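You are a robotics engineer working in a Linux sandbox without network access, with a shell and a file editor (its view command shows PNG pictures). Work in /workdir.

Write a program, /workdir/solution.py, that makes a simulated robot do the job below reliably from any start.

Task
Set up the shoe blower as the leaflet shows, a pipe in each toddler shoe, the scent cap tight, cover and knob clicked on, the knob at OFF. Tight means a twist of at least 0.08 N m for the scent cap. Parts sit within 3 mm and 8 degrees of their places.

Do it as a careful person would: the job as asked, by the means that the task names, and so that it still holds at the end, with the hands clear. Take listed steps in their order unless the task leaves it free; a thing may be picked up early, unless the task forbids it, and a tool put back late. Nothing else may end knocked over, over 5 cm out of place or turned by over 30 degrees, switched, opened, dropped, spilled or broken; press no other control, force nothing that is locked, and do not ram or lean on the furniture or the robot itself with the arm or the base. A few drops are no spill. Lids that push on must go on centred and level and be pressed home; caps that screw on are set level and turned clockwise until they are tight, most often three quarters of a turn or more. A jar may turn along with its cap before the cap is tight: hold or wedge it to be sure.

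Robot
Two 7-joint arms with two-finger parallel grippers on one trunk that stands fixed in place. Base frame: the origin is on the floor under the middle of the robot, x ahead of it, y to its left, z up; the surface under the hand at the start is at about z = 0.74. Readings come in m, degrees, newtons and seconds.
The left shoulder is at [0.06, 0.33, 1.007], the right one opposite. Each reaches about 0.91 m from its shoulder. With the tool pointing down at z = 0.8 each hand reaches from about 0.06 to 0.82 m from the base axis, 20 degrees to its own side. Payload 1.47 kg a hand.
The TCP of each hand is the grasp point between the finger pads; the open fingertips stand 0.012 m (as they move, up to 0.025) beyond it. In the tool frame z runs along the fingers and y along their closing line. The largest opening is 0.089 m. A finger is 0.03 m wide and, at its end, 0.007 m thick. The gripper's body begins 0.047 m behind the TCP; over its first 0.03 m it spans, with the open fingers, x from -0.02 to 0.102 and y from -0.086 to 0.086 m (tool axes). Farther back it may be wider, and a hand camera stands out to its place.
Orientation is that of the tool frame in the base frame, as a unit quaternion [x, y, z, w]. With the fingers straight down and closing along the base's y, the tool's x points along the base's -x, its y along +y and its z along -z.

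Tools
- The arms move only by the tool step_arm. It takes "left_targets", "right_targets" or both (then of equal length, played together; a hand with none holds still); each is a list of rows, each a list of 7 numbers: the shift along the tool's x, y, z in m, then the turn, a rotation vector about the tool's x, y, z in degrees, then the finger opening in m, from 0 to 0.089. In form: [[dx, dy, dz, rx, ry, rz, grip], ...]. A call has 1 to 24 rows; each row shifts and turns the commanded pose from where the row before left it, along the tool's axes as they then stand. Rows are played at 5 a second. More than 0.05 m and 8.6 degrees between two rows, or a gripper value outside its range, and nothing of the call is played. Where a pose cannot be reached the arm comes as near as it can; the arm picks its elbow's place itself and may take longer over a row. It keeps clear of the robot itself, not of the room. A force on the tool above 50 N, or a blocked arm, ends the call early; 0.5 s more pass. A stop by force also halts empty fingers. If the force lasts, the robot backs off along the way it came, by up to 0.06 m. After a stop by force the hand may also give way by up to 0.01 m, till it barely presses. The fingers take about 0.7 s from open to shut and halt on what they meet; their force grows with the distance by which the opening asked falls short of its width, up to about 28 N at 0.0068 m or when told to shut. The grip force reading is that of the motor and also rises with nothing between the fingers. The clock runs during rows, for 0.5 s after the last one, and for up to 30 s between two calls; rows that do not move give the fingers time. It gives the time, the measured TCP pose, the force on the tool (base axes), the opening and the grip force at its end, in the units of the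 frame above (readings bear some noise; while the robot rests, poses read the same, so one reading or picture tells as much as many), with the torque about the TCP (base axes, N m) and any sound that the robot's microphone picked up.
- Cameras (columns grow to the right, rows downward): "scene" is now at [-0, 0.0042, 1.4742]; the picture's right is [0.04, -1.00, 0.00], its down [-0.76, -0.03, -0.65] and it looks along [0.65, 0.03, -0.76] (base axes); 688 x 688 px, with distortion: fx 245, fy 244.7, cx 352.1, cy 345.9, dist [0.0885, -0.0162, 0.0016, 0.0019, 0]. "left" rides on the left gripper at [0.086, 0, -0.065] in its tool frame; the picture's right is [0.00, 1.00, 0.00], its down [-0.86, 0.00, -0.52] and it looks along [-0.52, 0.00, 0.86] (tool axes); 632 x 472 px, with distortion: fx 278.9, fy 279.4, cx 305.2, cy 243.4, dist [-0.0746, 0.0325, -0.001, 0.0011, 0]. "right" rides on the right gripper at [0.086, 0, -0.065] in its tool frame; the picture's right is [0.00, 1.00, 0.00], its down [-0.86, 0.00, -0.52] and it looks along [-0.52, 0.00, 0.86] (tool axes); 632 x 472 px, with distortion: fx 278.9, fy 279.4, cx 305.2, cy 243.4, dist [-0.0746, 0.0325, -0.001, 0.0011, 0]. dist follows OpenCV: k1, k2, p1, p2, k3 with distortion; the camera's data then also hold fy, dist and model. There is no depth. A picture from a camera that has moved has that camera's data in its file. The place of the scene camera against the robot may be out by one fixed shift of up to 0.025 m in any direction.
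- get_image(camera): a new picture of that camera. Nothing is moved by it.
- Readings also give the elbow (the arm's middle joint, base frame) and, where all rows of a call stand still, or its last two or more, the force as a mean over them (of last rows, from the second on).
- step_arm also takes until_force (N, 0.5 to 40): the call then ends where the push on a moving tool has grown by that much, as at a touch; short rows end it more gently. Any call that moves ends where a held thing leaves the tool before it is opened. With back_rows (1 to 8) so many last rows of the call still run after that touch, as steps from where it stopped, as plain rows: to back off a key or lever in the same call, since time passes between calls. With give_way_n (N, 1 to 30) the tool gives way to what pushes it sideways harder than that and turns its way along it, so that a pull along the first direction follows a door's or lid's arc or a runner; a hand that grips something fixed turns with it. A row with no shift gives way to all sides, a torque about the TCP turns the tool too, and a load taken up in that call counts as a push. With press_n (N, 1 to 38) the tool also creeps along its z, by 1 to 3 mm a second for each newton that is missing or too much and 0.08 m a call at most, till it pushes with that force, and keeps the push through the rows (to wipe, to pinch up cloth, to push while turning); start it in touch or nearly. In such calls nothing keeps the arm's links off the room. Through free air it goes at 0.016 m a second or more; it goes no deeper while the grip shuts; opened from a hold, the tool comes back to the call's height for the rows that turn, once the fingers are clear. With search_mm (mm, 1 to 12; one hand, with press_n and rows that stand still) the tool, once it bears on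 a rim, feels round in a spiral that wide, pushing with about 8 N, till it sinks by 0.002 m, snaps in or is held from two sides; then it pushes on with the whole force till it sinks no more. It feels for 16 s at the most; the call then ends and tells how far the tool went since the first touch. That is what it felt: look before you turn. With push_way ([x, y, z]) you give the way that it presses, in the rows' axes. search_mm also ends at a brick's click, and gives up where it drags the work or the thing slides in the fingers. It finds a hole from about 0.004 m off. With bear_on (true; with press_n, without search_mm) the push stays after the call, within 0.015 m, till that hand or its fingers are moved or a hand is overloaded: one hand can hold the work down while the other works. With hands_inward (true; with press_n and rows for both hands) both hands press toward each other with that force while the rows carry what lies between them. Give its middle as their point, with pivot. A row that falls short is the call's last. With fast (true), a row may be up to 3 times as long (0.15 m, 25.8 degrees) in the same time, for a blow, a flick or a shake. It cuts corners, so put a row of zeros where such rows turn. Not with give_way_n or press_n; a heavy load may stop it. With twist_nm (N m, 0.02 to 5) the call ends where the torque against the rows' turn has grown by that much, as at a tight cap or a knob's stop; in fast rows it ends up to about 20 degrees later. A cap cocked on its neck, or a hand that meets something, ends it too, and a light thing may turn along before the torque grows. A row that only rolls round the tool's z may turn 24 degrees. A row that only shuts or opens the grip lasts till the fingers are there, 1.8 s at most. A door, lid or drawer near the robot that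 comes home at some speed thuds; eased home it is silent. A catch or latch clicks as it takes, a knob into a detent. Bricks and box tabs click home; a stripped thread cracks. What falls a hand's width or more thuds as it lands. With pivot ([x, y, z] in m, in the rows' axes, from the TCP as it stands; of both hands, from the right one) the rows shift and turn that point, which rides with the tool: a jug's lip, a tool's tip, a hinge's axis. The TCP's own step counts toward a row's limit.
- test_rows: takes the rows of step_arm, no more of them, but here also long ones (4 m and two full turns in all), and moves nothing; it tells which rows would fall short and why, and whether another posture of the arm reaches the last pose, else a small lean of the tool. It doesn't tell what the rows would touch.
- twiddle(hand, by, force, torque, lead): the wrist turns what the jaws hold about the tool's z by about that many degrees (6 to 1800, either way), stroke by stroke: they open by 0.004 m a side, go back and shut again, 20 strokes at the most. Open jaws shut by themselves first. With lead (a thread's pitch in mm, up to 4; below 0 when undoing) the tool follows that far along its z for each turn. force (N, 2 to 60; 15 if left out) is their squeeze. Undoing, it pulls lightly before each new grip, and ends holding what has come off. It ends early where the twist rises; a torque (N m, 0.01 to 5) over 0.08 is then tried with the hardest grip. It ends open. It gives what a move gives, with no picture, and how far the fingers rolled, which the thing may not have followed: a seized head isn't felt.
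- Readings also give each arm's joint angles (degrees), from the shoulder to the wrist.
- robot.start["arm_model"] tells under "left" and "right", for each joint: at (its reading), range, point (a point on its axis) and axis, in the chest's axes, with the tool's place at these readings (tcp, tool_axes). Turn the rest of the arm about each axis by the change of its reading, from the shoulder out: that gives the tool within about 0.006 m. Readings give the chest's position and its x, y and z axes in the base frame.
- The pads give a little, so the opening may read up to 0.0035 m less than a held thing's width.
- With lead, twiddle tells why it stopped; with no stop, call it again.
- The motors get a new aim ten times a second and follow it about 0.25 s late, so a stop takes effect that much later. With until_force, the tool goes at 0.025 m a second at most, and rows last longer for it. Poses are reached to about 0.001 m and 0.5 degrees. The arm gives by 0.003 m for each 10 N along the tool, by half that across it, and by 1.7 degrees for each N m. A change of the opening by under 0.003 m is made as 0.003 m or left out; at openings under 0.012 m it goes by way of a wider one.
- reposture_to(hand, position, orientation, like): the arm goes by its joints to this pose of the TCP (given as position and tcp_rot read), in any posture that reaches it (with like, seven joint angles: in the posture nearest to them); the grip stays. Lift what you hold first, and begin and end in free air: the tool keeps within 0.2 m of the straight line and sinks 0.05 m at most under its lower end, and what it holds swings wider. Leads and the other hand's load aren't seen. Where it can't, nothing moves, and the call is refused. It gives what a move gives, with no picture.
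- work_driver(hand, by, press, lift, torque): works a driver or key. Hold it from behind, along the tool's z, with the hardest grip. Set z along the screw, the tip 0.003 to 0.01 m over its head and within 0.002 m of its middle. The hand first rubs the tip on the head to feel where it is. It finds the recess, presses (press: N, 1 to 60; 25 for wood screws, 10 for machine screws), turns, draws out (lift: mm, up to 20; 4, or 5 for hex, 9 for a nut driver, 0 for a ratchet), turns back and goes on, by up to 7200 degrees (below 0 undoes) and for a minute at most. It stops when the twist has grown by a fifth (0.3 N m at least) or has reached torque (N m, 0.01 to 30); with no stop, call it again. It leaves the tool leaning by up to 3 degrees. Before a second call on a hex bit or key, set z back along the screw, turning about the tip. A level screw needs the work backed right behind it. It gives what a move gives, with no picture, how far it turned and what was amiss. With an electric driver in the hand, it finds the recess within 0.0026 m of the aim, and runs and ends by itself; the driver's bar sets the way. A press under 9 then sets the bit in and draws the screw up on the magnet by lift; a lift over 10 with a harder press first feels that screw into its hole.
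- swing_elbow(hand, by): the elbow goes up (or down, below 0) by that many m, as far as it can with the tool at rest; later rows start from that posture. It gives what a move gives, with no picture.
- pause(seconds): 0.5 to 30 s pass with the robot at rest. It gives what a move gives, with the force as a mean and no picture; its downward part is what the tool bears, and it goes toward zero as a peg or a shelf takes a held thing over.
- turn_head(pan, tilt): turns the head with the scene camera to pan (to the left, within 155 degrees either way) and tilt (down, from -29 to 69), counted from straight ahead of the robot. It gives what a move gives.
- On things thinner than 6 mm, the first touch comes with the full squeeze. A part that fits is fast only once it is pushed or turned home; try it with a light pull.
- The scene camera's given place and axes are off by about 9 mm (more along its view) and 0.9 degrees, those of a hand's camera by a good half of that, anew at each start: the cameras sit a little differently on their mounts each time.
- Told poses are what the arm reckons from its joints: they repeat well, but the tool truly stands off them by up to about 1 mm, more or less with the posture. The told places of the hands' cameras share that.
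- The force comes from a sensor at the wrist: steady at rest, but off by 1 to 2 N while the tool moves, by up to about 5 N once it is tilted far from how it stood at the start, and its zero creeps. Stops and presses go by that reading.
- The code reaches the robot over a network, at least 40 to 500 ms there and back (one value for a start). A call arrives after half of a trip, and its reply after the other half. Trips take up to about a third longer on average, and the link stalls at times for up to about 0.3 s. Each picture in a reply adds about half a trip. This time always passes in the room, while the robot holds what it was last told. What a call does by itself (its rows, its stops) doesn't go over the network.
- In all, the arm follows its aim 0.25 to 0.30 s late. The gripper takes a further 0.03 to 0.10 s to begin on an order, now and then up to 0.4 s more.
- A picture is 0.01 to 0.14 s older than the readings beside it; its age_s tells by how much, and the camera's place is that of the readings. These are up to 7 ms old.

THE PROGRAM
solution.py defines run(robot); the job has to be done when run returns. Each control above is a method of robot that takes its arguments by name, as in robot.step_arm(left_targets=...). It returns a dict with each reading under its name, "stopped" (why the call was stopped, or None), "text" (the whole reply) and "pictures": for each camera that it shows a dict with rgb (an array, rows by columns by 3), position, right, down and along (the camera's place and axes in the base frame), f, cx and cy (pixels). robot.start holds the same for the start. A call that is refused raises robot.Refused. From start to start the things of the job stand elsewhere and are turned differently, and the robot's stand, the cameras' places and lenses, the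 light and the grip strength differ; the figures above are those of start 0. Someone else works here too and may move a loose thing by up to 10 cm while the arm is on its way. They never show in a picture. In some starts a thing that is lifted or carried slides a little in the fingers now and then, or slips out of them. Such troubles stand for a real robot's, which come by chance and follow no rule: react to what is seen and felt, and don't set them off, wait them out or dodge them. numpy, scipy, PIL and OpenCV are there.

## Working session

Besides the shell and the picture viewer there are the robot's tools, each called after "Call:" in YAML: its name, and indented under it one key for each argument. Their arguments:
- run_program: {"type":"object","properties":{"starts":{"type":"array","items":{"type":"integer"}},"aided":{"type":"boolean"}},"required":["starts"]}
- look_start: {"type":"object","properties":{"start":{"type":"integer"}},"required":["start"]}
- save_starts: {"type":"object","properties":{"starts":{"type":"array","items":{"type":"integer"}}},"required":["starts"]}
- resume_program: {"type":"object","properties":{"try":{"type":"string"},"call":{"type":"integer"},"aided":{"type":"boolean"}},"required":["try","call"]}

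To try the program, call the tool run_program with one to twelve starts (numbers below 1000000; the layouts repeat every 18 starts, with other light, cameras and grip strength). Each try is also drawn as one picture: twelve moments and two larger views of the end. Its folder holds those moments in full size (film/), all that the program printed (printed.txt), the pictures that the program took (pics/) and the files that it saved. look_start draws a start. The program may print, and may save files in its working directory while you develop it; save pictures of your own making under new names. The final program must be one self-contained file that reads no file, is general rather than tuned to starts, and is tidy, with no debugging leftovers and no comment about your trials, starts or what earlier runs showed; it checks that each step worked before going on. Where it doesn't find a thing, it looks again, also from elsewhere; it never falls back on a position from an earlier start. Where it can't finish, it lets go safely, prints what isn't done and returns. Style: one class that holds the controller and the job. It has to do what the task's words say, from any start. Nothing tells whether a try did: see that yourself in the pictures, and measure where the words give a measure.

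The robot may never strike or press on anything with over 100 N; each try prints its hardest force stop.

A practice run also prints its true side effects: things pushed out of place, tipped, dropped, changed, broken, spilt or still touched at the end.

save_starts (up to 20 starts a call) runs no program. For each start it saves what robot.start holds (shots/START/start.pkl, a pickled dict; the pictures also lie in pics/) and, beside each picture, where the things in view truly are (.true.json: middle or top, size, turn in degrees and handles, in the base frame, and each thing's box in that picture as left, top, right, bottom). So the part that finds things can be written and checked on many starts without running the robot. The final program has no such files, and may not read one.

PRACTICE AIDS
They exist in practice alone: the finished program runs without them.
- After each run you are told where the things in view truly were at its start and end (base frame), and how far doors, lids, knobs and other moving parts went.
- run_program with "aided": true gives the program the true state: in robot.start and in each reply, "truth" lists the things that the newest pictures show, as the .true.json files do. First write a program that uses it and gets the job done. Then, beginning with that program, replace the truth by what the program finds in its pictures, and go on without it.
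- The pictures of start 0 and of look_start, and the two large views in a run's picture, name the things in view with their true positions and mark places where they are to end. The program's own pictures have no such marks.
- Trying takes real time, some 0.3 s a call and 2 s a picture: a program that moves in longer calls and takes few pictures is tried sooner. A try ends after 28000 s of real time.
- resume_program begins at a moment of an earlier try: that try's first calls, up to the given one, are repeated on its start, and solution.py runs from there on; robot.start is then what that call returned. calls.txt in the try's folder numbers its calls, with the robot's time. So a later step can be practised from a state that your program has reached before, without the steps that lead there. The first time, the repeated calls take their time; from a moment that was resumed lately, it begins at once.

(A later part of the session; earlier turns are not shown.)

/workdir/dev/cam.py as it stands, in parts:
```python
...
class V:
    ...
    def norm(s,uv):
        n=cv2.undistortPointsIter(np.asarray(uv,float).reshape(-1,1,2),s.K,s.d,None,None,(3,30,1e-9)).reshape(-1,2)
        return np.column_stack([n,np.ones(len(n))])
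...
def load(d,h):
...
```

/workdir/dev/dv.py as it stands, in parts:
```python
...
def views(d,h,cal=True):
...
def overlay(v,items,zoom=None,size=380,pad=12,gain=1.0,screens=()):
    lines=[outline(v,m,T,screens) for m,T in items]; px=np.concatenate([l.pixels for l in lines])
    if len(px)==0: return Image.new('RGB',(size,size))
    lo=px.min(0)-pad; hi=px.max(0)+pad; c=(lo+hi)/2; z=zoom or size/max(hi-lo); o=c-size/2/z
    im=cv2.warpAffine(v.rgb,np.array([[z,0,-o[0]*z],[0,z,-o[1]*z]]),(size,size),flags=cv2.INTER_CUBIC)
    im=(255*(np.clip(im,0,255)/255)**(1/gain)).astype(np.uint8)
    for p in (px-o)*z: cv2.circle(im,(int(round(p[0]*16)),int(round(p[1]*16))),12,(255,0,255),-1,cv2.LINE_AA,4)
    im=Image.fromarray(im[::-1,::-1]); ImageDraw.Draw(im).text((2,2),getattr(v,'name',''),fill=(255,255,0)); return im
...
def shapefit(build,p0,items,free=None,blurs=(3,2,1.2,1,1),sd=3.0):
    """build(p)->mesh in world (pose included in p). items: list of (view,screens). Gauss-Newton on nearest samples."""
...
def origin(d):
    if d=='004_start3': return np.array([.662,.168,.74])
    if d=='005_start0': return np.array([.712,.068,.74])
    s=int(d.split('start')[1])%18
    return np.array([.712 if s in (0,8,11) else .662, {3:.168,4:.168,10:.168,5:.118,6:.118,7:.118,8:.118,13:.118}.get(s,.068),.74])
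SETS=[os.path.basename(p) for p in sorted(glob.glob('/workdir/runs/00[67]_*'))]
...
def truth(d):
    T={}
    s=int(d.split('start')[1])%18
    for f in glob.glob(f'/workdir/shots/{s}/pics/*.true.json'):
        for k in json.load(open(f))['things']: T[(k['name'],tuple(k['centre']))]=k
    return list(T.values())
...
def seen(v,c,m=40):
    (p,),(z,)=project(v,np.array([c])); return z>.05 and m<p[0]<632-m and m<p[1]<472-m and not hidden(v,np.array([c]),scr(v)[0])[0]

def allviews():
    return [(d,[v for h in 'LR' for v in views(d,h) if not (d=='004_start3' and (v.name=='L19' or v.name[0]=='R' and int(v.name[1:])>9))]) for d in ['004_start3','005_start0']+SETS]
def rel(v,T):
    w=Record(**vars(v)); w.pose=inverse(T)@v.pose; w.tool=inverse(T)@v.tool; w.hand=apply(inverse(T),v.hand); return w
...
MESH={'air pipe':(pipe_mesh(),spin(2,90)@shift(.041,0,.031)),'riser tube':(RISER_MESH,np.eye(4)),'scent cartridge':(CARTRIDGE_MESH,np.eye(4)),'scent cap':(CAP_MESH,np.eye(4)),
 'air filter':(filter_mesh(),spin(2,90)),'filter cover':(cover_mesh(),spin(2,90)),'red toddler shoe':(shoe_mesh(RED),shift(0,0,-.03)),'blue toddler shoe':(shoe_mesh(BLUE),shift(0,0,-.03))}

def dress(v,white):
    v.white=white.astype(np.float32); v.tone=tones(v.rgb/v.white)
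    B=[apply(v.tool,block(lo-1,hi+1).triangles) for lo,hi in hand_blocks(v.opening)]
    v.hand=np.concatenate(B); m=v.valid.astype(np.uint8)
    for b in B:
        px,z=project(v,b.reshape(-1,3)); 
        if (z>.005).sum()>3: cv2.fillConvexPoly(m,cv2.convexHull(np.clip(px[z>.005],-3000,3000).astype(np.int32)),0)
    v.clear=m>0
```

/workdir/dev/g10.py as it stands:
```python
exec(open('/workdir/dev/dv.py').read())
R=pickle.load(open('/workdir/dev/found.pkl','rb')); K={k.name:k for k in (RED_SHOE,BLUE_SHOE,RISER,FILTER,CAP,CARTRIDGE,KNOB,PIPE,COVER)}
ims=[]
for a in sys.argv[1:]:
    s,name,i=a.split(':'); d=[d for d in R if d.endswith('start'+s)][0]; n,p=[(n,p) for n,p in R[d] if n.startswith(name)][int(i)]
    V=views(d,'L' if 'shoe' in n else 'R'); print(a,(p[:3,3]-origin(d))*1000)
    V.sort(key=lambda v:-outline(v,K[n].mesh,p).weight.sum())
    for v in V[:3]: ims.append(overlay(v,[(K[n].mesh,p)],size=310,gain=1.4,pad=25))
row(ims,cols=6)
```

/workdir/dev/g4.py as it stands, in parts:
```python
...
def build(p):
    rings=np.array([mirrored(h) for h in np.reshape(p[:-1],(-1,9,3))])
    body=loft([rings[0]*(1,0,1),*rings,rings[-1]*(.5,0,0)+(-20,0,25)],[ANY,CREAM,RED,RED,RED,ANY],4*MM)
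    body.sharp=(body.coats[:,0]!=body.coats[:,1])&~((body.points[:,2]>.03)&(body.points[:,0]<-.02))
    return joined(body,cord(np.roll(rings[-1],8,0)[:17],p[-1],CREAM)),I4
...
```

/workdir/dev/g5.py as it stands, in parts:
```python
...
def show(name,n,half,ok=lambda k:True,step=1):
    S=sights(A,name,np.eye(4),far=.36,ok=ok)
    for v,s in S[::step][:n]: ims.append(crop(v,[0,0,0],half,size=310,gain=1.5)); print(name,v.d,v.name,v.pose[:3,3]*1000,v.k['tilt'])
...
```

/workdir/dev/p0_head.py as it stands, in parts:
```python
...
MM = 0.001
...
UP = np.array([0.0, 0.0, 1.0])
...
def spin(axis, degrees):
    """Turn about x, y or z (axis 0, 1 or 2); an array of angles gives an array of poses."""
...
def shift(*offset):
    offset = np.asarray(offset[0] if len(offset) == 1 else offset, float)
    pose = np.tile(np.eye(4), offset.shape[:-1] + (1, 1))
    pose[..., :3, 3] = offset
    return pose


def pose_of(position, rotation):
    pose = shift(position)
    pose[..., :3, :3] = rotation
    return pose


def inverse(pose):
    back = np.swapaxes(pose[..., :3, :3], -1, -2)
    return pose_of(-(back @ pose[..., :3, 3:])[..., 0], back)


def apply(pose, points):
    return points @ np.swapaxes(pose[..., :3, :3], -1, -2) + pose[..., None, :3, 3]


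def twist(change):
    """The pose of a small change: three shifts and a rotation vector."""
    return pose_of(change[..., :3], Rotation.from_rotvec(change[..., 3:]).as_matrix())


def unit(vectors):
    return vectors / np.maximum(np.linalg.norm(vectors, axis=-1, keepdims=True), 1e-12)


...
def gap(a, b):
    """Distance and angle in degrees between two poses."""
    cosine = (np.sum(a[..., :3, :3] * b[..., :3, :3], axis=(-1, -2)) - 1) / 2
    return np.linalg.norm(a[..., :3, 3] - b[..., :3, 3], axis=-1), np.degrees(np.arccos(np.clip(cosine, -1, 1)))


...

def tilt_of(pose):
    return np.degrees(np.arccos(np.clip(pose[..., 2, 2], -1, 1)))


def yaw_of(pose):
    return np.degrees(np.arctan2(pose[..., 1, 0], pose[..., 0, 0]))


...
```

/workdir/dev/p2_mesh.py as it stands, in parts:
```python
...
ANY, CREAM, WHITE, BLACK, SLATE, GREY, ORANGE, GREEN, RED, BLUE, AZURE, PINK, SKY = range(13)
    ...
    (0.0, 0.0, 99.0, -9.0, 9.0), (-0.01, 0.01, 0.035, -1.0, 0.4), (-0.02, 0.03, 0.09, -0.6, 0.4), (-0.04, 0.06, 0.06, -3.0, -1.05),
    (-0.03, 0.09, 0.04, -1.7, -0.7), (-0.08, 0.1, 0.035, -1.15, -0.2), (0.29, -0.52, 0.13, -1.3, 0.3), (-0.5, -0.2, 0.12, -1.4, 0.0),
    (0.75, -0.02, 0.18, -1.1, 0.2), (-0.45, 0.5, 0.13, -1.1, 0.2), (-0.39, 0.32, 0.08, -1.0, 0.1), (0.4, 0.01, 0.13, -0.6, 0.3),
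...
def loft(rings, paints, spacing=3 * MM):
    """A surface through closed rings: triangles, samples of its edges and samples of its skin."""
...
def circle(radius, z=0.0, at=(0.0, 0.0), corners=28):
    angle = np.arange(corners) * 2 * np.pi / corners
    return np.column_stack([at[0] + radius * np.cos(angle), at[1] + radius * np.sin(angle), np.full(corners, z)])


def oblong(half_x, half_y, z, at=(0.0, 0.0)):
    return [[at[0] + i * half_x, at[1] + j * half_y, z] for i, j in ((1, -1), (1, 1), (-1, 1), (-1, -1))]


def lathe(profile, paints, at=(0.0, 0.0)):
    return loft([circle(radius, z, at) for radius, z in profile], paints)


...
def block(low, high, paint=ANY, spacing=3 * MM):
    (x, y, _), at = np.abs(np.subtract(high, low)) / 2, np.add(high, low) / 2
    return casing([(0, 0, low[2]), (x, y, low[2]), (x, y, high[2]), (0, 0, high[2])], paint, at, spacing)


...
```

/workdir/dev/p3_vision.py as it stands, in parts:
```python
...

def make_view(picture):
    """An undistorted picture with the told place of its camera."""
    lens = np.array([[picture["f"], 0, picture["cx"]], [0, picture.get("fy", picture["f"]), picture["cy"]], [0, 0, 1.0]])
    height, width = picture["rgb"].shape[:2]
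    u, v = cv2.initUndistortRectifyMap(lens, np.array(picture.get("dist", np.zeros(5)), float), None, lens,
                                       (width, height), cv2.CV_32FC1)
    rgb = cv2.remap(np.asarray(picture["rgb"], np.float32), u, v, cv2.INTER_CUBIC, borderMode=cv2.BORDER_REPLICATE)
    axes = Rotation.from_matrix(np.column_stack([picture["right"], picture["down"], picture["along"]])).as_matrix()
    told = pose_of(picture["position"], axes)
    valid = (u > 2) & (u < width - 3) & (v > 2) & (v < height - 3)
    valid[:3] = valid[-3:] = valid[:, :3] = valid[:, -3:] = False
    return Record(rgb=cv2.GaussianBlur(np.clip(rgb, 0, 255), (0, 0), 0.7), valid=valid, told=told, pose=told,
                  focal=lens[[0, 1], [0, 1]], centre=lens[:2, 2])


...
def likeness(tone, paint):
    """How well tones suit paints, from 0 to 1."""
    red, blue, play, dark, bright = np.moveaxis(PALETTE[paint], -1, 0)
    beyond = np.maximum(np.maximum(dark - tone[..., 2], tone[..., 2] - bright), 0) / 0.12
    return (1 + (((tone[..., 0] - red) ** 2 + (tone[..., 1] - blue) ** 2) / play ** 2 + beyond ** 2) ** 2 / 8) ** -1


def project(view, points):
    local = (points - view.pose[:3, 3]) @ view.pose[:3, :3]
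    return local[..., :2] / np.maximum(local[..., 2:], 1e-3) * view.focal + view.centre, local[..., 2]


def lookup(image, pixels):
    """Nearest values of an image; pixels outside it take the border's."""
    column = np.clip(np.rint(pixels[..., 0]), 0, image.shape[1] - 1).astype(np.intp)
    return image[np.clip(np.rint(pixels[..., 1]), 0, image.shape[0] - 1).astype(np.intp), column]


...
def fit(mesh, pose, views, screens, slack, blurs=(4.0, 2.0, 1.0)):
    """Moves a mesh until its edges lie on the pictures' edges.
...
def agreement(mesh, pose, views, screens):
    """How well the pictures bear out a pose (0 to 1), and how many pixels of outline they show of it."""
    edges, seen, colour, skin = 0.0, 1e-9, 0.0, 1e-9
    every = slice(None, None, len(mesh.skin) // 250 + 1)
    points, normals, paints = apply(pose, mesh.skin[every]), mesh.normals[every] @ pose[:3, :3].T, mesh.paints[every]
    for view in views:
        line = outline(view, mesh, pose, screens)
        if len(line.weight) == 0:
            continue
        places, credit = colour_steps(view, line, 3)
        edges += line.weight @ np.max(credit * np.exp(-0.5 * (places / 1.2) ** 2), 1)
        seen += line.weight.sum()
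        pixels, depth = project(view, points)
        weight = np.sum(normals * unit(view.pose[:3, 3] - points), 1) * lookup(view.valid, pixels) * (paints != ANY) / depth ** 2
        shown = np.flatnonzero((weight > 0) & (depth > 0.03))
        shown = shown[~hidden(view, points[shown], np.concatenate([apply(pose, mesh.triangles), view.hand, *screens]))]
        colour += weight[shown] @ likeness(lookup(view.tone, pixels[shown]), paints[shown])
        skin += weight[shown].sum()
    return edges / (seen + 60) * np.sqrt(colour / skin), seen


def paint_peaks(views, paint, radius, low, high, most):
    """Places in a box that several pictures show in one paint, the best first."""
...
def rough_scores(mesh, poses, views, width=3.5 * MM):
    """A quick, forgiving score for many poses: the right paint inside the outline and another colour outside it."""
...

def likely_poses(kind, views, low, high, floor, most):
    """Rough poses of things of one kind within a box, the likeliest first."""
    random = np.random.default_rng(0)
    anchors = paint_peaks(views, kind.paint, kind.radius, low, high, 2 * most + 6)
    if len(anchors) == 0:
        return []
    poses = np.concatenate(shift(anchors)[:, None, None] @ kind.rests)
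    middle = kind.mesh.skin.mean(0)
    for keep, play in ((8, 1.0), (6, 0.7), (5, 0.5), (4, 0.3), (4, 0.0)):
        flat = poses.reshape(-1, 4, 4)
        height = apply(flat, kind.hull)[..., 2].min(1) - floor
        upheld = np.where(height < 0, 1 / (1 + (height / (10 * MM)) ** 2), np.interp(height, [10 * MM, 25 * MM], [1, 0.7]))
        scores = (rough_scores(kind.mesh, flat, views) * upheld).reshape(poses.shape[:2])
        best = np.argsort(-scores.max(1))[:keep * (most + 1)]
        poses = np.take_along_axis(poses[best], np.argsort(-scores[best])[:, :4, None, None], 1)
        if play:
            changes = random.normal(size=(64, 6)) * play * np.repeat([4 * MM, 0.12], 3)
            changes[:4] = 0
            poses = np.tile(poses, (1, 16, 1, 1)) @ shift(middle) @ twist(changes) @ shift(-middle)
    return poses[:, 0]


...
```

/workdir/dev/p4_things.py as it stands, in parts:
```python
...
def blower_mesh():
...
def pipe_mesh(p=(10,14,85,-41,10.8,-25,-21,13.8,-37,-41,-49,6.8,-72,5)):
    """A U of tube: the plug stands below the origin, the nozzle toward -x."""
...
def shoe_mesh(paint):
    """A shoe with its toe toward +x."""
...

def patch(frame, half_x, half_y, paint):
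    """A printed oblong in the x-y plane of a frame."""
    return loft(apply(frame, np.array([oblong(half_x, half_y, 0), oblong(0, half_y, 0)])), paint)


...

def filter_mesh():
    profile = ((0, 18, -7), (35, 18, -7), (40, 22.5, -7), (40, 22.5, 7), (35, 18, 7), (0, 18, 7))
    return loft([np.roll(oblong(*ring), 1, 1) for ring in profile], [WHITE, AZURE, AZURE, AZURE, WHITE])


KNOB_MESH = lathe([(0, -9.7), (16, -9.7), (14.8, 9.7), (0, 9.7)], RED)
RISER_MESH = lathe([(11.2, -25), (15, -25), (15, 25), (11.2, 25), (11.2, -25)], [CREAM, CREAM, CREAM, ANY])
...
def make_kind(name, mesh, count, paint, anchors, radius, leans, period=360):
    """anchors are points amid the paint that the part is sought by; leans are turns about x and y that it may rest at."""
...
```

View /workdir/v/a.png

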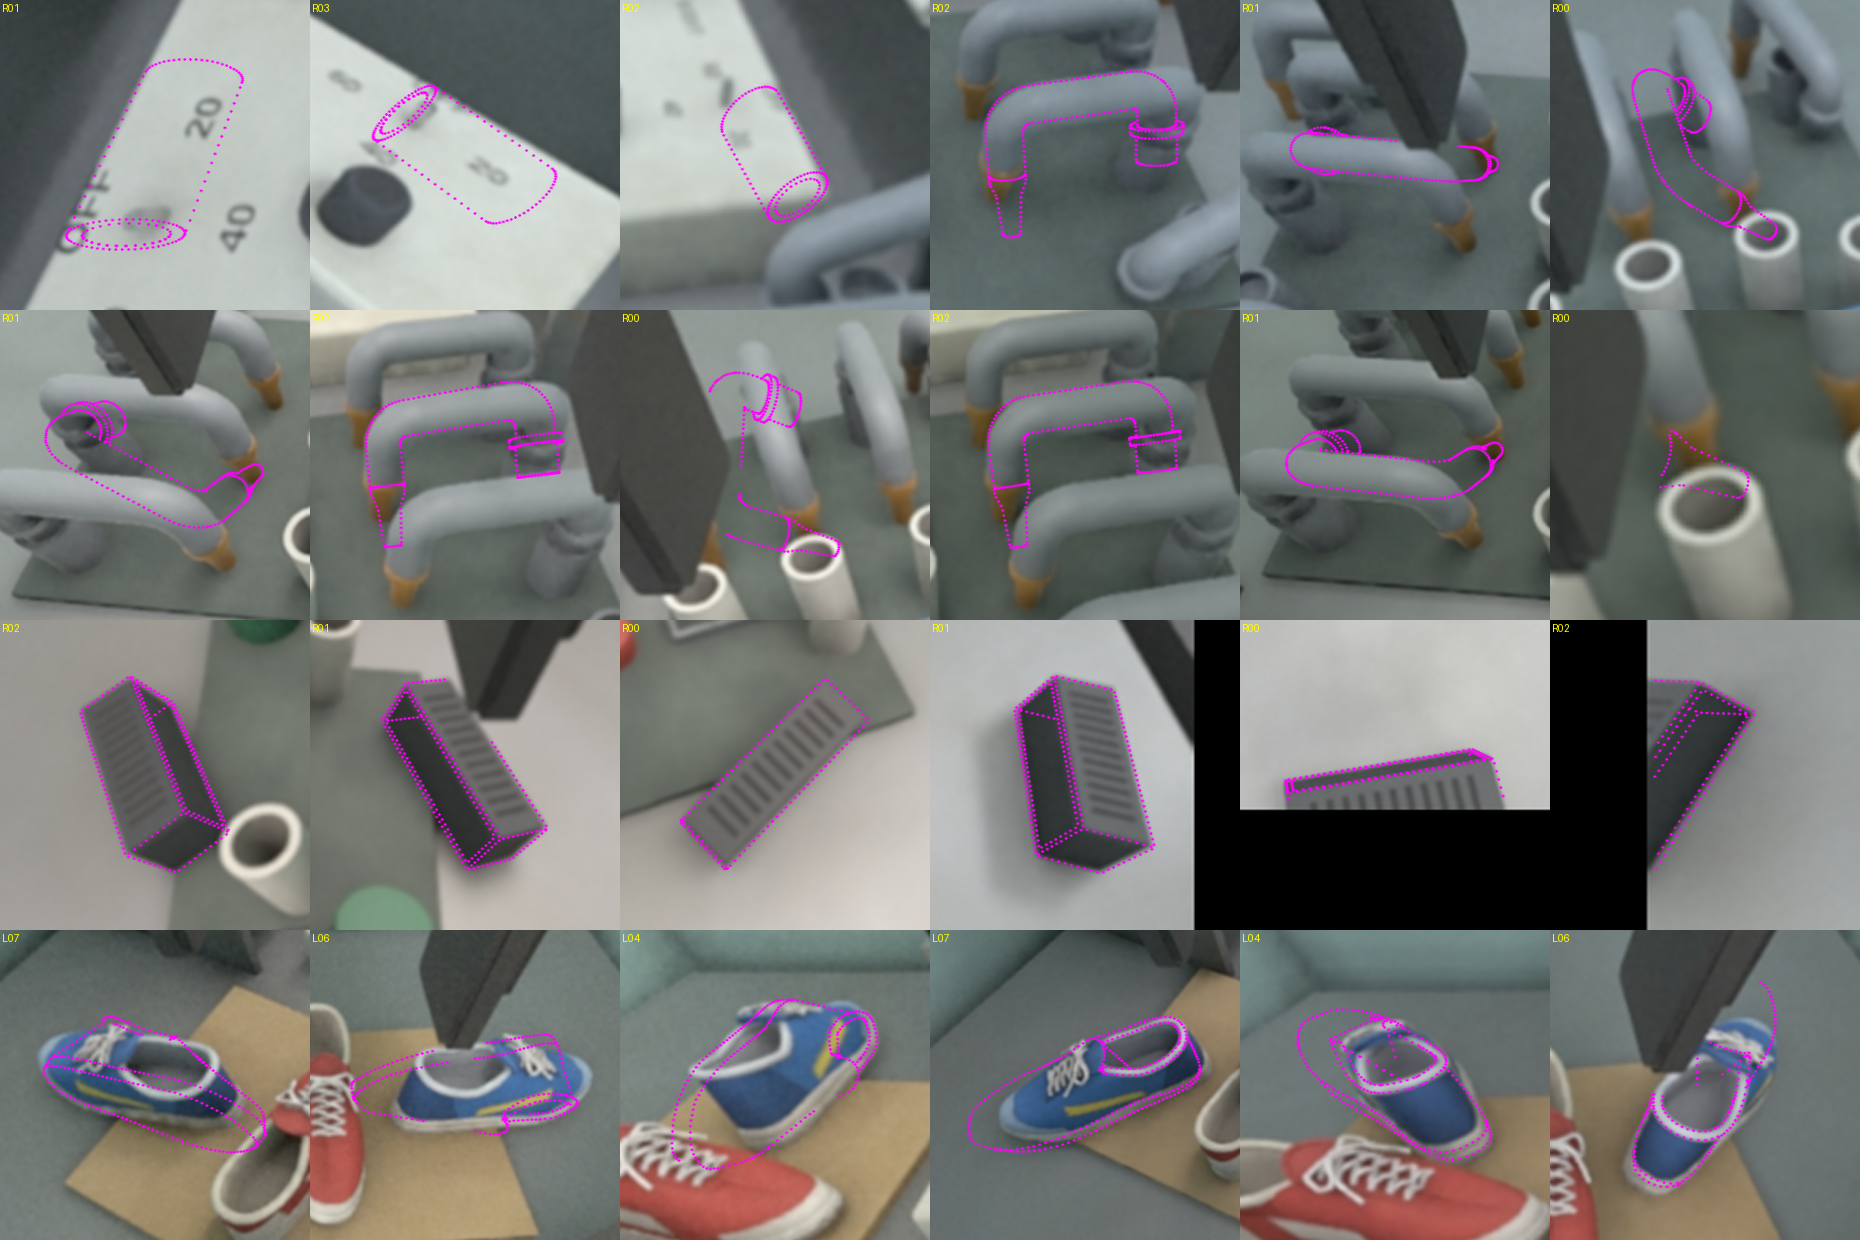

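```bash
cd /workdir; python3 - <<'E'
s=open('dev/p3_vision.py').read()
a=s.index('def likely_poses')
s=s[:a]+'''def likely_poses(kind, views, low, high, most):
    """Rough poses of things of one kind within a box whose bottom is the table, the likeliest first."""
    random = np.random.default_rng(0)
    anchors = paint_peaks(views, kind.paint, kind.radius, low, high, 2 * most + 6)
    if len(anchors) == 0:
        return []
    poses = np.concatenate(shift(anchors)[:, None, None] @ kind.rests)
    middle = kind.mesh.skin.mean(0)
    for keep, play in ((8, 1.0), (6, 0.7), (5, 0.5), (4, 0.3), (4, 0.0)):
        height = apply(poses, kind.hull)[..., 2].min(-1) - low[2]
        aloft = height > 30 * MM
        poses[..., 2, 3] += np.where(aloft, 0, np.clip(height, 0, 8 * MM) - height)
        scores = rough_scores(kind.mesh, poses.reshape(-1, 4, 4), views).reshape(aloft.shape) * np.where(aloft, 0.7, 1)
        best = np.argsort(-scores.max(1))[:keep * (most + 1)]
        poses = np.take_along_axis(poses[best], np.argsort(-scores[best])[:, :4, None, None], 1)
        if play:
            changes = random.normal(size=(64, 6)) * play * np.repeat([4 * MM, 0.12], 3)
            changes[:4] = 0
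            poses = np.tile(poses, (1, 16, 1, 1)) @ shift(middle) @ twist(changes) @ shift(-middle)
    return poses[:, 0]


def turned_to_marks(kind, pose, views):
    """Of the poses with the same outline, the one whose light and dark marks the pictures show."""
    poses = pose @ kind.lookalikes
    credit = np.zeros(len(poses))
    for view, (light, dark, normal, contrast) in product(views, kind.marks):
        (light, depth), (dark, _) = project(view, apply(poses, light)), project(view, apply(poses, dark))
        facing = poses[:, :3, :3] @ normal @ unit(view.pose[:3, 3] - pose[:3, 3])
        weight = np.maximum(facing - 0.25, 0) * lookup(view.clear, light).all(1) * lookup(view.clear, dark).all(1) / depth[:, 0] ** 2
        ratio = (lookup(view.rgb[..., 1], light).mean(1) + 8) / (lookup(view.rgb[..., 1], dark).mean(1) + 8)
        credit += weight * np.tanh((np.log(ratio) / contrast - 1) / 3)
    return poses[np.argmax(credit)]


def refined(kind, pose, views, screens):
    """The best fit near a rough pose, and its score."""
    tries = []
    for blurs in ((4.0, 2.0, 1.0), (8.0, 5.0, 3.0, 1.5, 1.0)):
        pose = fit(kind.mesh, pose, views, screens, LOOSE, blurs)
        tries.append((agreement(kind.mesh, pose, views, screens), pose))
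    return max(tries, key=lambda entry: entry[0])


def without(view, things):
    """The view with these things blotted out."""
    blot = np.zeros(view.clear.shape, np.uint8)
    for thing in things:
        pixels, depth = project(view, apply(thing.pose, thing.kind.mesh.skin))
        column, row = np.rint(pixels[lookup(view.valid, pixels) & (depth > 0.03)]).astype(int).T
        blot[row, column] = 1
    blot = cv2.erode(cv2.dilate(blot, np.ones((11, 11), np.uint8)), np.ones((9, 9), np.uint8))
    return Record(**{**vars(view), "clear": view.clear & (blot == 0)})


def screens_of(things):
    return [apply(thing.pose, thing.kind.mesh.triangles) for thing in things]


def sunk_into(kind, pose, thing):
    """The share of a part's skin that would lie in another thing."""
    points = apply(inverse(thing.pose) @ pose, kind.mesh.skin[::8])
    distance, nearest = thing.kind.tree.query(points)
    depth = np.sum((thing.kind.mesh.skin[nearest] - points) * thing.kind.mesh.normals[nearest], 1)
    return np.mean((depth > -1.5 * MM) & (distance < np.maximum(4 * MM, 1.5 * depth)))


def seek(kind, views, low, high, known, wanted):
    """Finds up to so many things of one kind within a box, besides the known things."""
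    found = []
    while len(found) < wanted:
        count, alike = len(found), [thing for thing in known + found if kind.paint in thing.kind.mesh.paints]
        screens = screens_of(known + found)
        rough = likely_poses(kind, [without(view, alike) for view in views], low, high, wanted - count)
        fits = [fit(kind.mesh, pose, views, screens, LOOSE) for pose in rough
                if all(sunk_into(kind, pose, thing) < 0.5 for thing in alike)]
        scores = np.array([agreement(kind.mesh, pose, views, screens) for pose in fits])
        for index in np.argsort(-scores):
            if len(found) < wanted and all(sunk_into(kind, fits[index], thing) < 0.2 for thing in known + found):
                score, pose = refined(kind, fits[index], views, screens_of(known + found))
                if score < kind.least * (1.3 if len(found) > count else 1):
                    break
                found.append(Record(kind=kind, pose=turned_to_marks(kind, pose, views), score=score))
        if len(found) == count:
            break
    return found
'''
s=s.replace('return edges / (seen + 60) * np.sqrt(colour / skin), seen','return edges / (seen + 60) * np.sqrt(colour / skin)')
s=s.replace('(0 to 1), and how many pixels of outline they show of it.',', from 0 to 1.').replace('pose , from','pose, from')
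s=s.replace('def make_view','LOOSE = np.repeat([8 * MM, 0.2], 3)\n\n\ndef make_view',1)
open('dev/p3_vision.py','w').write(s)
s=open('dev/p4_things.py').read()
a=s.index('def patch'); b=s.index('def filter_mesh')
s=s[:a]+s[b:]
a=s.index('KNOB_MESH =')
s=s[:a]+'''def make_kind(name, mesh, count=1, paint=ANY, anchors=((0, 0, 0),), radius=12, leans=((0, 0), (90, 0)), period=180, least=0.3,
              lookalikes=(np.eye(4),), marks=()):
    """A kind of part and how to find it.

    anchors are points amid the paint that it is sought by, leans are turns about x and y that it may rest at, and
    marks (light points, dark points, their normal, their contrast) tell its lookalike poses apart.
    """
    headings = spin(2, np.arange(0, period, 15))[:, None]
    rests = np.array([np.concatenate(headings @ spin(0, x) @ spin(1, y) @ shift(np.multiply(anchors, -MM))) for x, y in leans])
    corners = mesh.triangles.reshape(-1, 3)
    ways = np.array([way for way in product((-1, -0.4, 0, 0.4, 1), repeat=3) if any(way)])
    return Record(name=name, mesh=mesh, count=count, paint=paint, radius=radius * MM, rests=rests, least=least,
                  lookalikes=np.array(lookalikes), hull=corners[np.unique(np.argmax(corners @ ways.T, 0))], tree=cKDTree(mesh.skin),
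                  marks=[(np.multiply(light, MM), np.multiply(dark, MM), normal, contrast) for light, dark, normal, contrast in marks])


def lattice(xs, ys, zs):
    return np.array(list(product(xs, ys, zs)), float)


BLOWER = make_kind("blower", blower_mesh())
CARTRIDGE = make_kind("cartridge", lathe([(0, -21), (11.8, -21), (11.8, 21), (0, 21)], GREEN), 1, GREEN, lattice([0], [0], [-8, 0, 8]),
                      least=0.35)
FILTER = make_kind("filter", filter_mesh(), 1, AZURE, lattice([0], range(-32, 33, 16), [14]), leans=((0, 0), (0, 90), (0, -90)), least=0.25)
KNOB = make_kind("knob", lathe([(0, -9.7), (16, -9.7), (14.8, 9.7), (0, 9.7)], RED), 1, RED, period=360,
                 lookalikes=np.concatenate(spin(0, [0, 180])[:, None] @ spin(2, np.arange(0, 360, 1.5))),
                 marks=[(lattice(range(4, 14), (-0.7, 0, 0.7), [10]), lattice(range(4, 12), (-6, 6), [9.7]), UP, 0.2)])
CAP = make_kind("cap", lathe([(0, -15), (20, -15), (20, 15), (0, 15)], GREEN), 1, GREEN, radius=18, least=0.35,
                lookalikes=spin(0, [0, 180]), marks=[(circle(18.7, -15), circle(13, -15), -UP, 0.15)])
COVER = make_kind("cover", block((-14, -47, -14.5), (14, 47, 14.5), SLATE), 1, SLATE, lattice([0], range(-32, 33, 16), [0]), 16,
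                  leans=[(0, 0)], lookalikes=spin(1, [0, 90, 180, 270]),
                  marks=[(lattice((-5, 0, 5), np.arange(-31.5, 32, 7), [14.5]), lattice((-5, 0, 5), range(-35, 36, 7), [14.5]), UP, 0.04),
                         (lattice((-5, 0, 5), range(-35, 36, 7), [14.5]), lattice((-5, 0, 5), range(-35, 36, 7), [-14.5]), -UP, 0.9)][:1])
RISER = make_kind("riser", lathe([(11.2, -25), (15, -25), (15, 25), (11.2, 25), (11.2, -25)], [CREAM, CREAM, CREAM, ANY]), 4, CREAM,
                  lattice([0], [0], [-8, 0, 8]), 15, least=0.4)
RED_SHOE, BLUE_SHOE = (make_kind(name, shoe_mesh(paint), 2, paint, lattice((0, 15, 30, 45), [0], [27]), 28,
                                 ((0, 0), (90, 0), (-90, 0)), 360, 0.23) for name, paint in (("red shoe", RED), ("blue shoe", BLUE)))
PIPE = make_kind("pipe", pipe_mesh(), 4, ORANGE, [(-85, 0, -52)], 9, list(product((0, -30, 30, -60, 60, -90, 90), (0, 20, -20))), 360)
'''
open('dev/p4_things.py','w').write(s)
s=open('dev/dv.py').read()
a=s.index("MESH={"); b=s.index("def dress")
s=s[:a]+'''MESH={'air pipe':(PIPE,spin(2,90)@shift(.041,0,.031)),'riser tube':(RISER,np.eye(4)),'scent cartridge':(CARTRIDGE,np.eye(4)),'scent cap':(CAP,np.eye(4)),
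 'air filter':(FILTER,spin(2,90)),'filter cover':(COVER,spin(2,90)),'red toddler shoe':(RED_SHOE,shift(0,0,-.03)),'blue toddler shoe':(BLUE_SHOE,shift(0,0,-.03))}
KINDS=(RED_SHOE,BLUE_SHOE,RISER,FILTER,CAP,CARTRIDGE,KNOB,PIPE,COVER)
'''+s[b:]
open('dev/dv.py','w').write(s)
E
cat > dev/g8.py <<'E'
exec(open('/workdir/dev/dv.py').read())
NAME={k.name:n for n,(k,T) in MESH.items()}
def detect(d,kinds):
    V=views(d,'L')+views(d,'R'); o=origin(d); known=[Record(kind=BLOWER,pose=shift(o))]; T=truth(d); txt=''; t=time.time()
    for kind in kinds:
        lo,hi=((-.3,.2,0),(.26,.56,.07)) if 'shoe' in kind.name else ((-.46,-.6,0),(.22,-.16,.07))
        W=[v for v in V if v.side==('left' if 'shoe' in kind.name else 'right')]
        F=seek(kind,W,o+lo,o+hi,known,kind.count); known+=F; txt+='|%s'%kind.name[:3]+'!'*(kind.count-len(F))
        for f in F:
            p=f.pose; txt+=' %d'%(f.score*100)
            if kind is KNOB: txt+=':t%d y%d'%(tilt_of(p),yaw_of(p)); continue
            c=apply(p,inverse(MESH[NAME[kind.name]][1])[None,:3,3])[0]
            k=min([k for k in T if k['name']==NAME[kind.name]],key=lambda k:np.linalg.norm(c-k['centre']))
            e=1000*np.linalg.norm(c-k['centre']); a=min(abs(tilt_of(p)-k['tilt']),abs(180-tilt_of(p)-k['tilt']) if kind.name in ('riser','cartridge','filter') else 999)
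            if e>2.6 or a>3: txt+=':%.1f/%.0f'%(e,a)
    print(d[9:],'%ds'%(time.time()-t),txt,flush=True); return known[1:]
R={}; part=int(sys.argv[1]); kinds=[k for k in KINDS if len(sys.argv)<3 or k.name[:3] in sys.argv[2:]]
for d in SETS[part::2]: R[d]=[(k.kind.name,k.pose) for k in detect(d,kinds)]
pickle.dump(R,open(f'/workdir/dev/found{part}.pkl','wb'))
E
sed -i "s#R=pickle.load(open('/workdir/dev/found.pkl','rb'))#R={**pickle.load(open('/workdir/dev/found0.pkl','rb')),**pickle.load(open('/workdir/dev/found1.pkl','rb'))}#" dev/g10.py
export OMP_NUM_THREADS=1; python3 dev/g8.py 0 & python3 dev/g8.py 1; wait
```

```text
1 13s |red 48 44|blu 40 34|ris 62 61 56 48|fil 39|cap 63|car 57|kno 49:t1 y25|pip 55 50 49 47|cov 56
11 14s |red 48 44|blu 40 37|ris 72 73 69 69|fil 39|cap 63|car 57|kno 54:t0 y25|pip! 60 54 55|cov 50
2 11s |red 51 46|blu 47 41|ris 68 67 65 63|fil 40|cap 63|car 57|kno 52:t1 y23|pip 55 53 52 53|cov 69
7 13s |red 45 43|blu 38 38|ris 67 68 62 53|fil 42|cap 65|car 52:1.3/3|kno 49:t1 y25|pip! 55 52 48|cov 34:7.3/26
18 13s |red 44 44|blu 42 37|ris 67 64 63 62|fil 40|cap 62|car 57|kno 46:t1 y23|pip 49 49 44 46|cov 42
21 12s |red 47 41|blu 42 35|ris 67 67 66 64|fil 41|cap 67|car 59|kno 53:t1 y25|pip 49 46 41 39|cov 34:3.4/78
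23 12s |red 46 43|blu 43 38|ris 71 70 68 65|fil 38|cap 65|car 57|kno 51:t1 y23|pip 53 51 49 49|cov 56
26 12s |red 45 42|blu 40 39|ris 75 73 72 70|fil 42|cap 53|car 56|kno 54:t1 y25|pip 52 52 49 49|cov 49
27 13s |red 49 46|blu 47 38|ris 68 66 62 61|fil 39|cap 61|car 58|kno 55:t1 y25|pip 55 53 51 51|cov 47
30 13s |red 51 46|blu 41:2.8/0 40|ris 73 71 68 64|fil 35|cap 56|car 57|kno 52:t2 y25|pip 50 49 48 40:2.9/5|cov 55
31 12s |red 45 42|blu 38 39|ris 73 76 72 72|fil 41|cap 63|car 51|kno 52:t1 y23|pip 56 52 50 43|cov 72
32 12s |red 50 42|blu 38 42|ris 70 69 67 68|fil 43|cap 62|car 56|kno 55:t1 y153|pip 57 51 52 52|cov 67
35 12s |red 43 46|blu 45 38|ris 68 68 68 68|fil 40|cap 64|car 53|kno 53:t1 y26|pip 54 52 50 50|cov 39:10.8/146
33 12s |red 41 38|blu 34 34|ris 71 69 64 61|fil 39|cap 59|car 56|kno 50:t2 y25|pip 55 46 47 42|cov 58
```

```bash
cd /workdir; cat > dev/g9.py <<'E'
exec(open('/workdir/dev/dv.py').read())
R={**pickle.load(open('/workdir/dev/found0.pkl','rb')),**pickle.load(open('/workdir/dev/found1.pkl','rb'))}
for d in ('007_start21','007_start33','006_start2','006_start7','007_start23','007_start26'):
  p=[p for n,p in R[d] if n=='cover'][0]
  for v in views(d,'R'):
    s=''
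    for q in p@COVER.lookalikes:
        f=q[:3,2]@unit(v.pose[:3,3]-p[:3,3]); l,dk,_,_=COVER.marks[0]; a,b=project(v,apply(q,l))[0],project(v,apply(q,dk))[0]
        if f>.25 and lookup(v.clear,b).all(): s+=' [tilt %d f %.2f level %.2f grille %.3f]'%(tilt_of(q),f,lookup(v.rgb[...,1],b).mean()/v.white[1],np.log((lookup(v.rgb[...,1],a).mean()+8)/(lookup(v.rgb[...,1],b).mean()+8)))
    if s: print(d,v.name,s)
E
python3 dev/g9.py;  python3 dev/g10.py 7:cover:0 21:cover:0 35:cover:0 18:cover:0
```

```text
007_start21 R00  [tilt 12 f 0.98 level 0.32 grille 0.001]
007_start21 R01  [tilt 77 f 0.48 level 0.14 grille 0.034]
007_start21 R02  [tilt 12 f 0.66 level 0.33 grille -0.003] [tilt 77 f 0.59 level 0.09 grille -0.029]
007_start33 R00  [tilt 11 f 0.98 level 0.29 grille 0.268]
007_start33 R01  [tilt 79 f 0.64 level 0.13 grille -0.001]
007_start33 R02  [tilt 11 f 0.64 level 0.27 grille 0.077] [tilt 79 f 0.34 level 0.18 grille 0.003]
006_start2 R00  [tilt 0 f 0.96 level 0.24 grille 0.413]
006_start2 R01  [tilt 0 f 0.61 level 0.28 grille 0.225]
006_start7 R00  [tilt 25 f 0.61 level 0.27 grille 0.177] [tilt 64 f 0.76 level 0.18 grille -0.002]
006_start7 R01  [tilt 25 f 0.73 level 0.29 grille 0.021]
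006_start7 R02  [tilt 25 f 0.90 level 0.28 grille 0.160]
007_start23 R01  [tilt 0 f 0.66 level 0.29 grille 0.209]
007_start26 R00  [tilt 1 f 0.89 level 0.26 grille 0.179] [tilt 90 f 0.41 level 0.18 grille 0.005]
007_start26 R01  [tilt 1 f 0.72 level 0.30 grille 0.155]
007_start26 R02  [tilt 1 f 0.81 level 0.27 grille 0.243] [tilt 89 f 0.38 level 0.12 grille 0.001]
7:cover:0 [-188.89 -410.45   24.39]
21:cover:0 [-236.31 -399.04   12.19]
35:cover:0 [-392.07 -375.57   22.73]
18:cover:0 [-182.1  -410.85   21.51]
```

View /workdir/v/a.png

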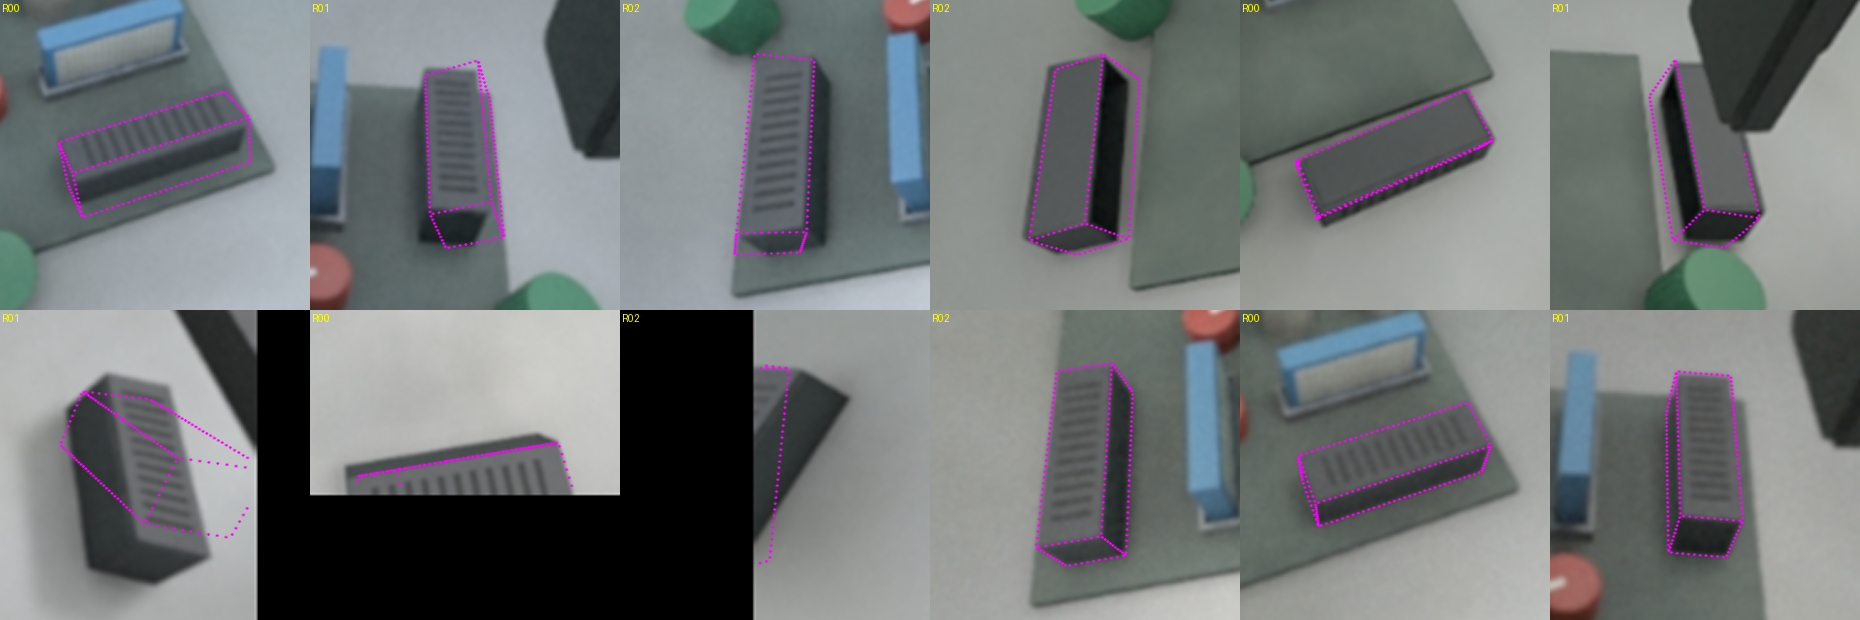

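```bash
cd /workdir; python3 - <<'E'
s=open('dev/p3_vision.py').read()
s=s.replace('''    return (1 + (((tone''','''    play = play + 0.09 * np.maximum(-1.25 - tone[..., 2], 0)
    return (1 + (((tone''')
s=s.replace('''    for blurs in ((4.0, 2.0, 1.0), (8.0, 5.0, 3.0, 1.5, 1.0)):
        pose = fit(kind.mesh, pose, views, screens, LOOSE, blurs)
        tries.append((agreement(kind.mesh, pose, views, screens), pose))
''','''    wide = (8.0, 5.0, 3.0, 1.5, 1.0)
    for start, blurs in ((pose, (3.0, 1.5, 1.0)), (pose, wide), (levelled(kind, pose), wide[1:])):
        end = fit(kind.mesh, start, views, screens, LOOSE, blurs)
        tries.append((agreement(kind.mesh, end, views, screens), end))
''')
s=s.replace('''def refined(''','''def levelled(kind, pose):
    """The pose turned about the part's middle until its most upright axis is plumb."""
    axis = pose[:3, np.argmax(np.abs(pose[2, :3]))]
    middle = apply(pose, kind.mesh.skin).mean(0)
    return shift(middle) @ pose_of(np.zeros(3), turn_onto(axis * np.sign(axis[2]), UP)) @ shift(-middle) @ pose


def refined(''')
s=s.replace('''        (light, depth), (dark, _) = project(view, apply(poses, light)), project(view, apply(poses, dark))
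''','''        (light, _), (dark, depth) = project(view, apply(poses, light)), project(view, apply(poses, dark))
''')
s=s.replace('''        ratio = (lookup(view.rgb[..., 1], light).mean(1) + 8) / (lookup(view.rgb[..., 1], dark).mean(1) + 8)
''','''        pale = lookup(view.rgb[..., 1], light).mean(1) if light.size else 0.2 * view.white[1]
        ratio = (pale + 8) / (lookup(view.rgb[..., 1], dark).mean(1) + 8)
''')
open('dev/p3_vision.py','w').write(s)
s=open('dev/p4_things.py').read()
s=s.replace('''UP, 0.04),
                         (lattice((-5, 0, 5), range(-35, 36, 7), [14.5]), lattice((-5, 0, 5), range(-35, 36, 7), [-14.5]), -UP, 0.9)][:1])''','''UP, 0.06),
                         (np.zeros((0, 3)), lattice((-5, 0, 5), range(-35, 36, 7), [-14.5]), -UP, 0.6)])''')
open('dev/p4_things.py','w').write(s)
s=open('dev/p2_mesh.py').read()
s=s.replace('(-0.03, 0.09, 0.04, -1.7, -0.7)','(-0.03, 0.09, 0.04, -3.0, -0.7)')
open('dev/p2_mesh.py','w').write(s)
s=open('dev/p0_head.py').read()
s=s.replace('''def tilt_of''','''def turn_onto(a, b):
    """The least rotation that takes one direction onto another."""
    axis = np.cross(a, b)
    return Rotation.from_rotvec(unit(axis) * np.arctan2(np.linalg.norm(axis), a @ b)).as_matrix()


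def tilt_of''')
open('dev/p0_head.py','w').write(s)
E
export OMP_NUM_THREADS=1; python3 dev/g8.py 0 cov & python3 dev/g8.py 1 cov; wait
```

```text
1 0s |cov 73
11 0s |cov 60
2 0s |cov 76
7 0s |cov 49
18 0s |cov 54
21 0s |cov 70
23 0s |cov 62
26 0s |cov 59
27 0s |cov 52
30 0s |cov 58
31 0s |cov 78
32 0s |cov 77
33 0s |cov 65
35 0s |cov 67
```

```bash
cd /workdir; export OMP_NUM_THREADS=1; (python3 dev/g8.py 0 & python3 dev/g8.py 1; wait) | cut -c1-200 | grep -E '!|/'; cat > dev/g11.py <<'E'
exec(open('/workdir/dev/dv.py').read())
R={**pickle.load(open('/workdir/dev/found0.pkl','rb')),**pickle.load(open('/workdir/dev/found1.pkl','rb'))}
R['005_start0']=R['007_start18']; R['004_start3']=R['007_start21']
A=dict(allviews()); I4=np.eye(4); K={k.name:k for k in KINDS}; ims=[]
def go(name,build,p0,far=.3,show=(0,3),rounds=2,n=70,sd=1.5):
    items=[]
    for d,F in R.items():
        for i,(nm,p) in enumerate(F):
            if nm==name: items.append([p,[v for v in A[d] if v.side=='right' and seen(v,p[:3,3])],[apply(q,K[m].mesh.triangles) for j,(m,q) in enumerate(F) if j!=i and gap(p,q)[0]<.16]])
    p=np.array(p0,float)
    for r in range(rounds):
        S=[]
        for it in items:
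            it[0]=fit(build(p),it[0],it[1],it[2],LOOSE,(2,1.2,1))
            S+=[(rel(v,it[0]),[apply(inverse(it[0]),s) for s in it[2]]) for v in it[1] if np.linalg.norm(v.pose[:3,3]-it[0][:3,3])<far or tilt_of(it[0])>60 and np.linalg.norm(v.pose[:3,3]-it[0][:3,3])<.36]
        S.sort(key=lambda a:np.linalg.norm(a[0].pose[:3,3])); S=S[:n]; print(name,len(S),end='')
        p=shapefit(lambda p:(build(p),I4),p,S,blurs=(1.5,1,1),sd=sd)
    for i in show: ims.append(overlay(S[i][0],[(build(p),I4)],screens=S[i][1],gain=1.5,size=380))
go('pipe',pipe_mesh,(10,14,85,-41,10.8,-25,-21,13.8,-37,-41,-49,6.8,-72,5),rounds=4,show=(0,1,2,3,5,8),sd=.5)
go('knob',lambda p:lathe([(0,-p[2]),(p[0],-p[2]),(p[1],p[2]),(0,p[2])],RED),(16,14.8,9.7),show=(0,))
go('cartridge',lambda p:lathe([(0,-p[1]),(p[0],-p[1]),(p[0],p[1]),(0,p[1])],GREEN),(12,21),show=(0,))
go('cap',lambda p:lathe([(0,-p[1]),(p[0],-p[1]),(p[0],p[1]),(0,p[1])],GREEN),(20,15),show=())
go('riser',lambda p:lathe([(p[2],-p[1]),(p[0],-p[1]),(p[0],p[1]),(p[2],p[1]),(p[2],-p[1])],[CREAM,CREAM,CREAM,ANY]),(15,25,11.2),show=(0,))
go('cover',lambda p:block(-p,p,SLATE),(14,47,14.5),far=.35,show=())
go('filter',lambda p:loft([np.roll(oblong(*ring), 1, 1) for ring in ((0,p[4],-p[0]),(p[3],p[4],-p[0]),(p[1],p[2],-p[0]),(p[1],p[2],p[0]),(p[3],p[4],p[0]),(0,p[4],p[0]))], [WHITE, AZURE, AZURE, AZURE, WHITE]),(7,40,22.5,35,18),show=(4,))
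row(ims,cols=5)
E
python3 dev/g11.py
```

```text
11 15s |red 48 44|blu 40 37|ris 72 73 69 69|fil 39|cap 63|car 57|kno 54:t0 y24|pip! 60 54 55|cov 60
7 14s |red 45 43|blu 38 37|ris 68 68 62 53|fil 42|cap 65|car 52:1.3/4|kno 49:t1 y25|pip! 55 52 48|cov 49
30 15s |red 51 46|blu 41:2.8/0 40|ris 73 71 68 64|fil 36|cap 56|car 57|kno 52:t2 y25|pip 50 49 48 40:2.9/5|cov 62
pipe 35  firm 0.48 rms 0.58 [ 10.35  14.73  85.04 -41.2   10.7  -25.19 -20.57  13.78 -36.12 -42.34 -49.27   7.41 -71.75   5.42]
pipe 34  firm 0.53 rms 0.50 [ 10.52  15.07  85.06 -41.31  10.66 -24.97 -20.37  13.82 -35.74 -43.06 -49.42   7.35 -71.52   5.77]
pipe 34  firm 0.54 rms 0.49 [ 10.55  14.97  85.11 -41.4   10.65 -24.82 -20.16  13.86 -35.61 -43.42 -49.48   7.27 -71.14   5.95]
pipe 34  firm 0.54 rms 0.48 [ 10.56  14.84  85.16 -41.56  10.64 -24.72 -19.99  13.89 -35.58 -43.6  -49.53   7.25 -70.9    6.04]
knob 12  firm 0.63 rms 0.34 [15.93 14.7   9.68]
knob 12  firm 0.63 rms 0.33 [15.92 14.69  9.67]
cartridge 23  firm 0.55 rms 0.54 [11.77 20.87]
cartridge 23  firm 0.57 rms 0.56 [11.64 20.75]
cap 11  firm 0.67 rms 0.39 [19.96 14.95]
cap 11  firm 0.67 rms 0.38 [19.96 14.91]
riser 70  firm 0.69 rms 0.35 [15.03 24.99 11.24]
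riser 70  firm 0.69 rms 0.35 [15.03 24.98 11.24]
cover 23  firm 0.67 rms 0.33 [13.81 46.89 14.43]
cover 23  firm 0.67 rms 0.32 [13.78 46.86 14.42]
filter 13  firm 0.45 rms 0.49 [ 6.72 39.82 22.39 34.82 17.62]
filter 13  firm 0.44 rms 0.51 [ 6.69 39.66 22.38 34.46 17.54]
```

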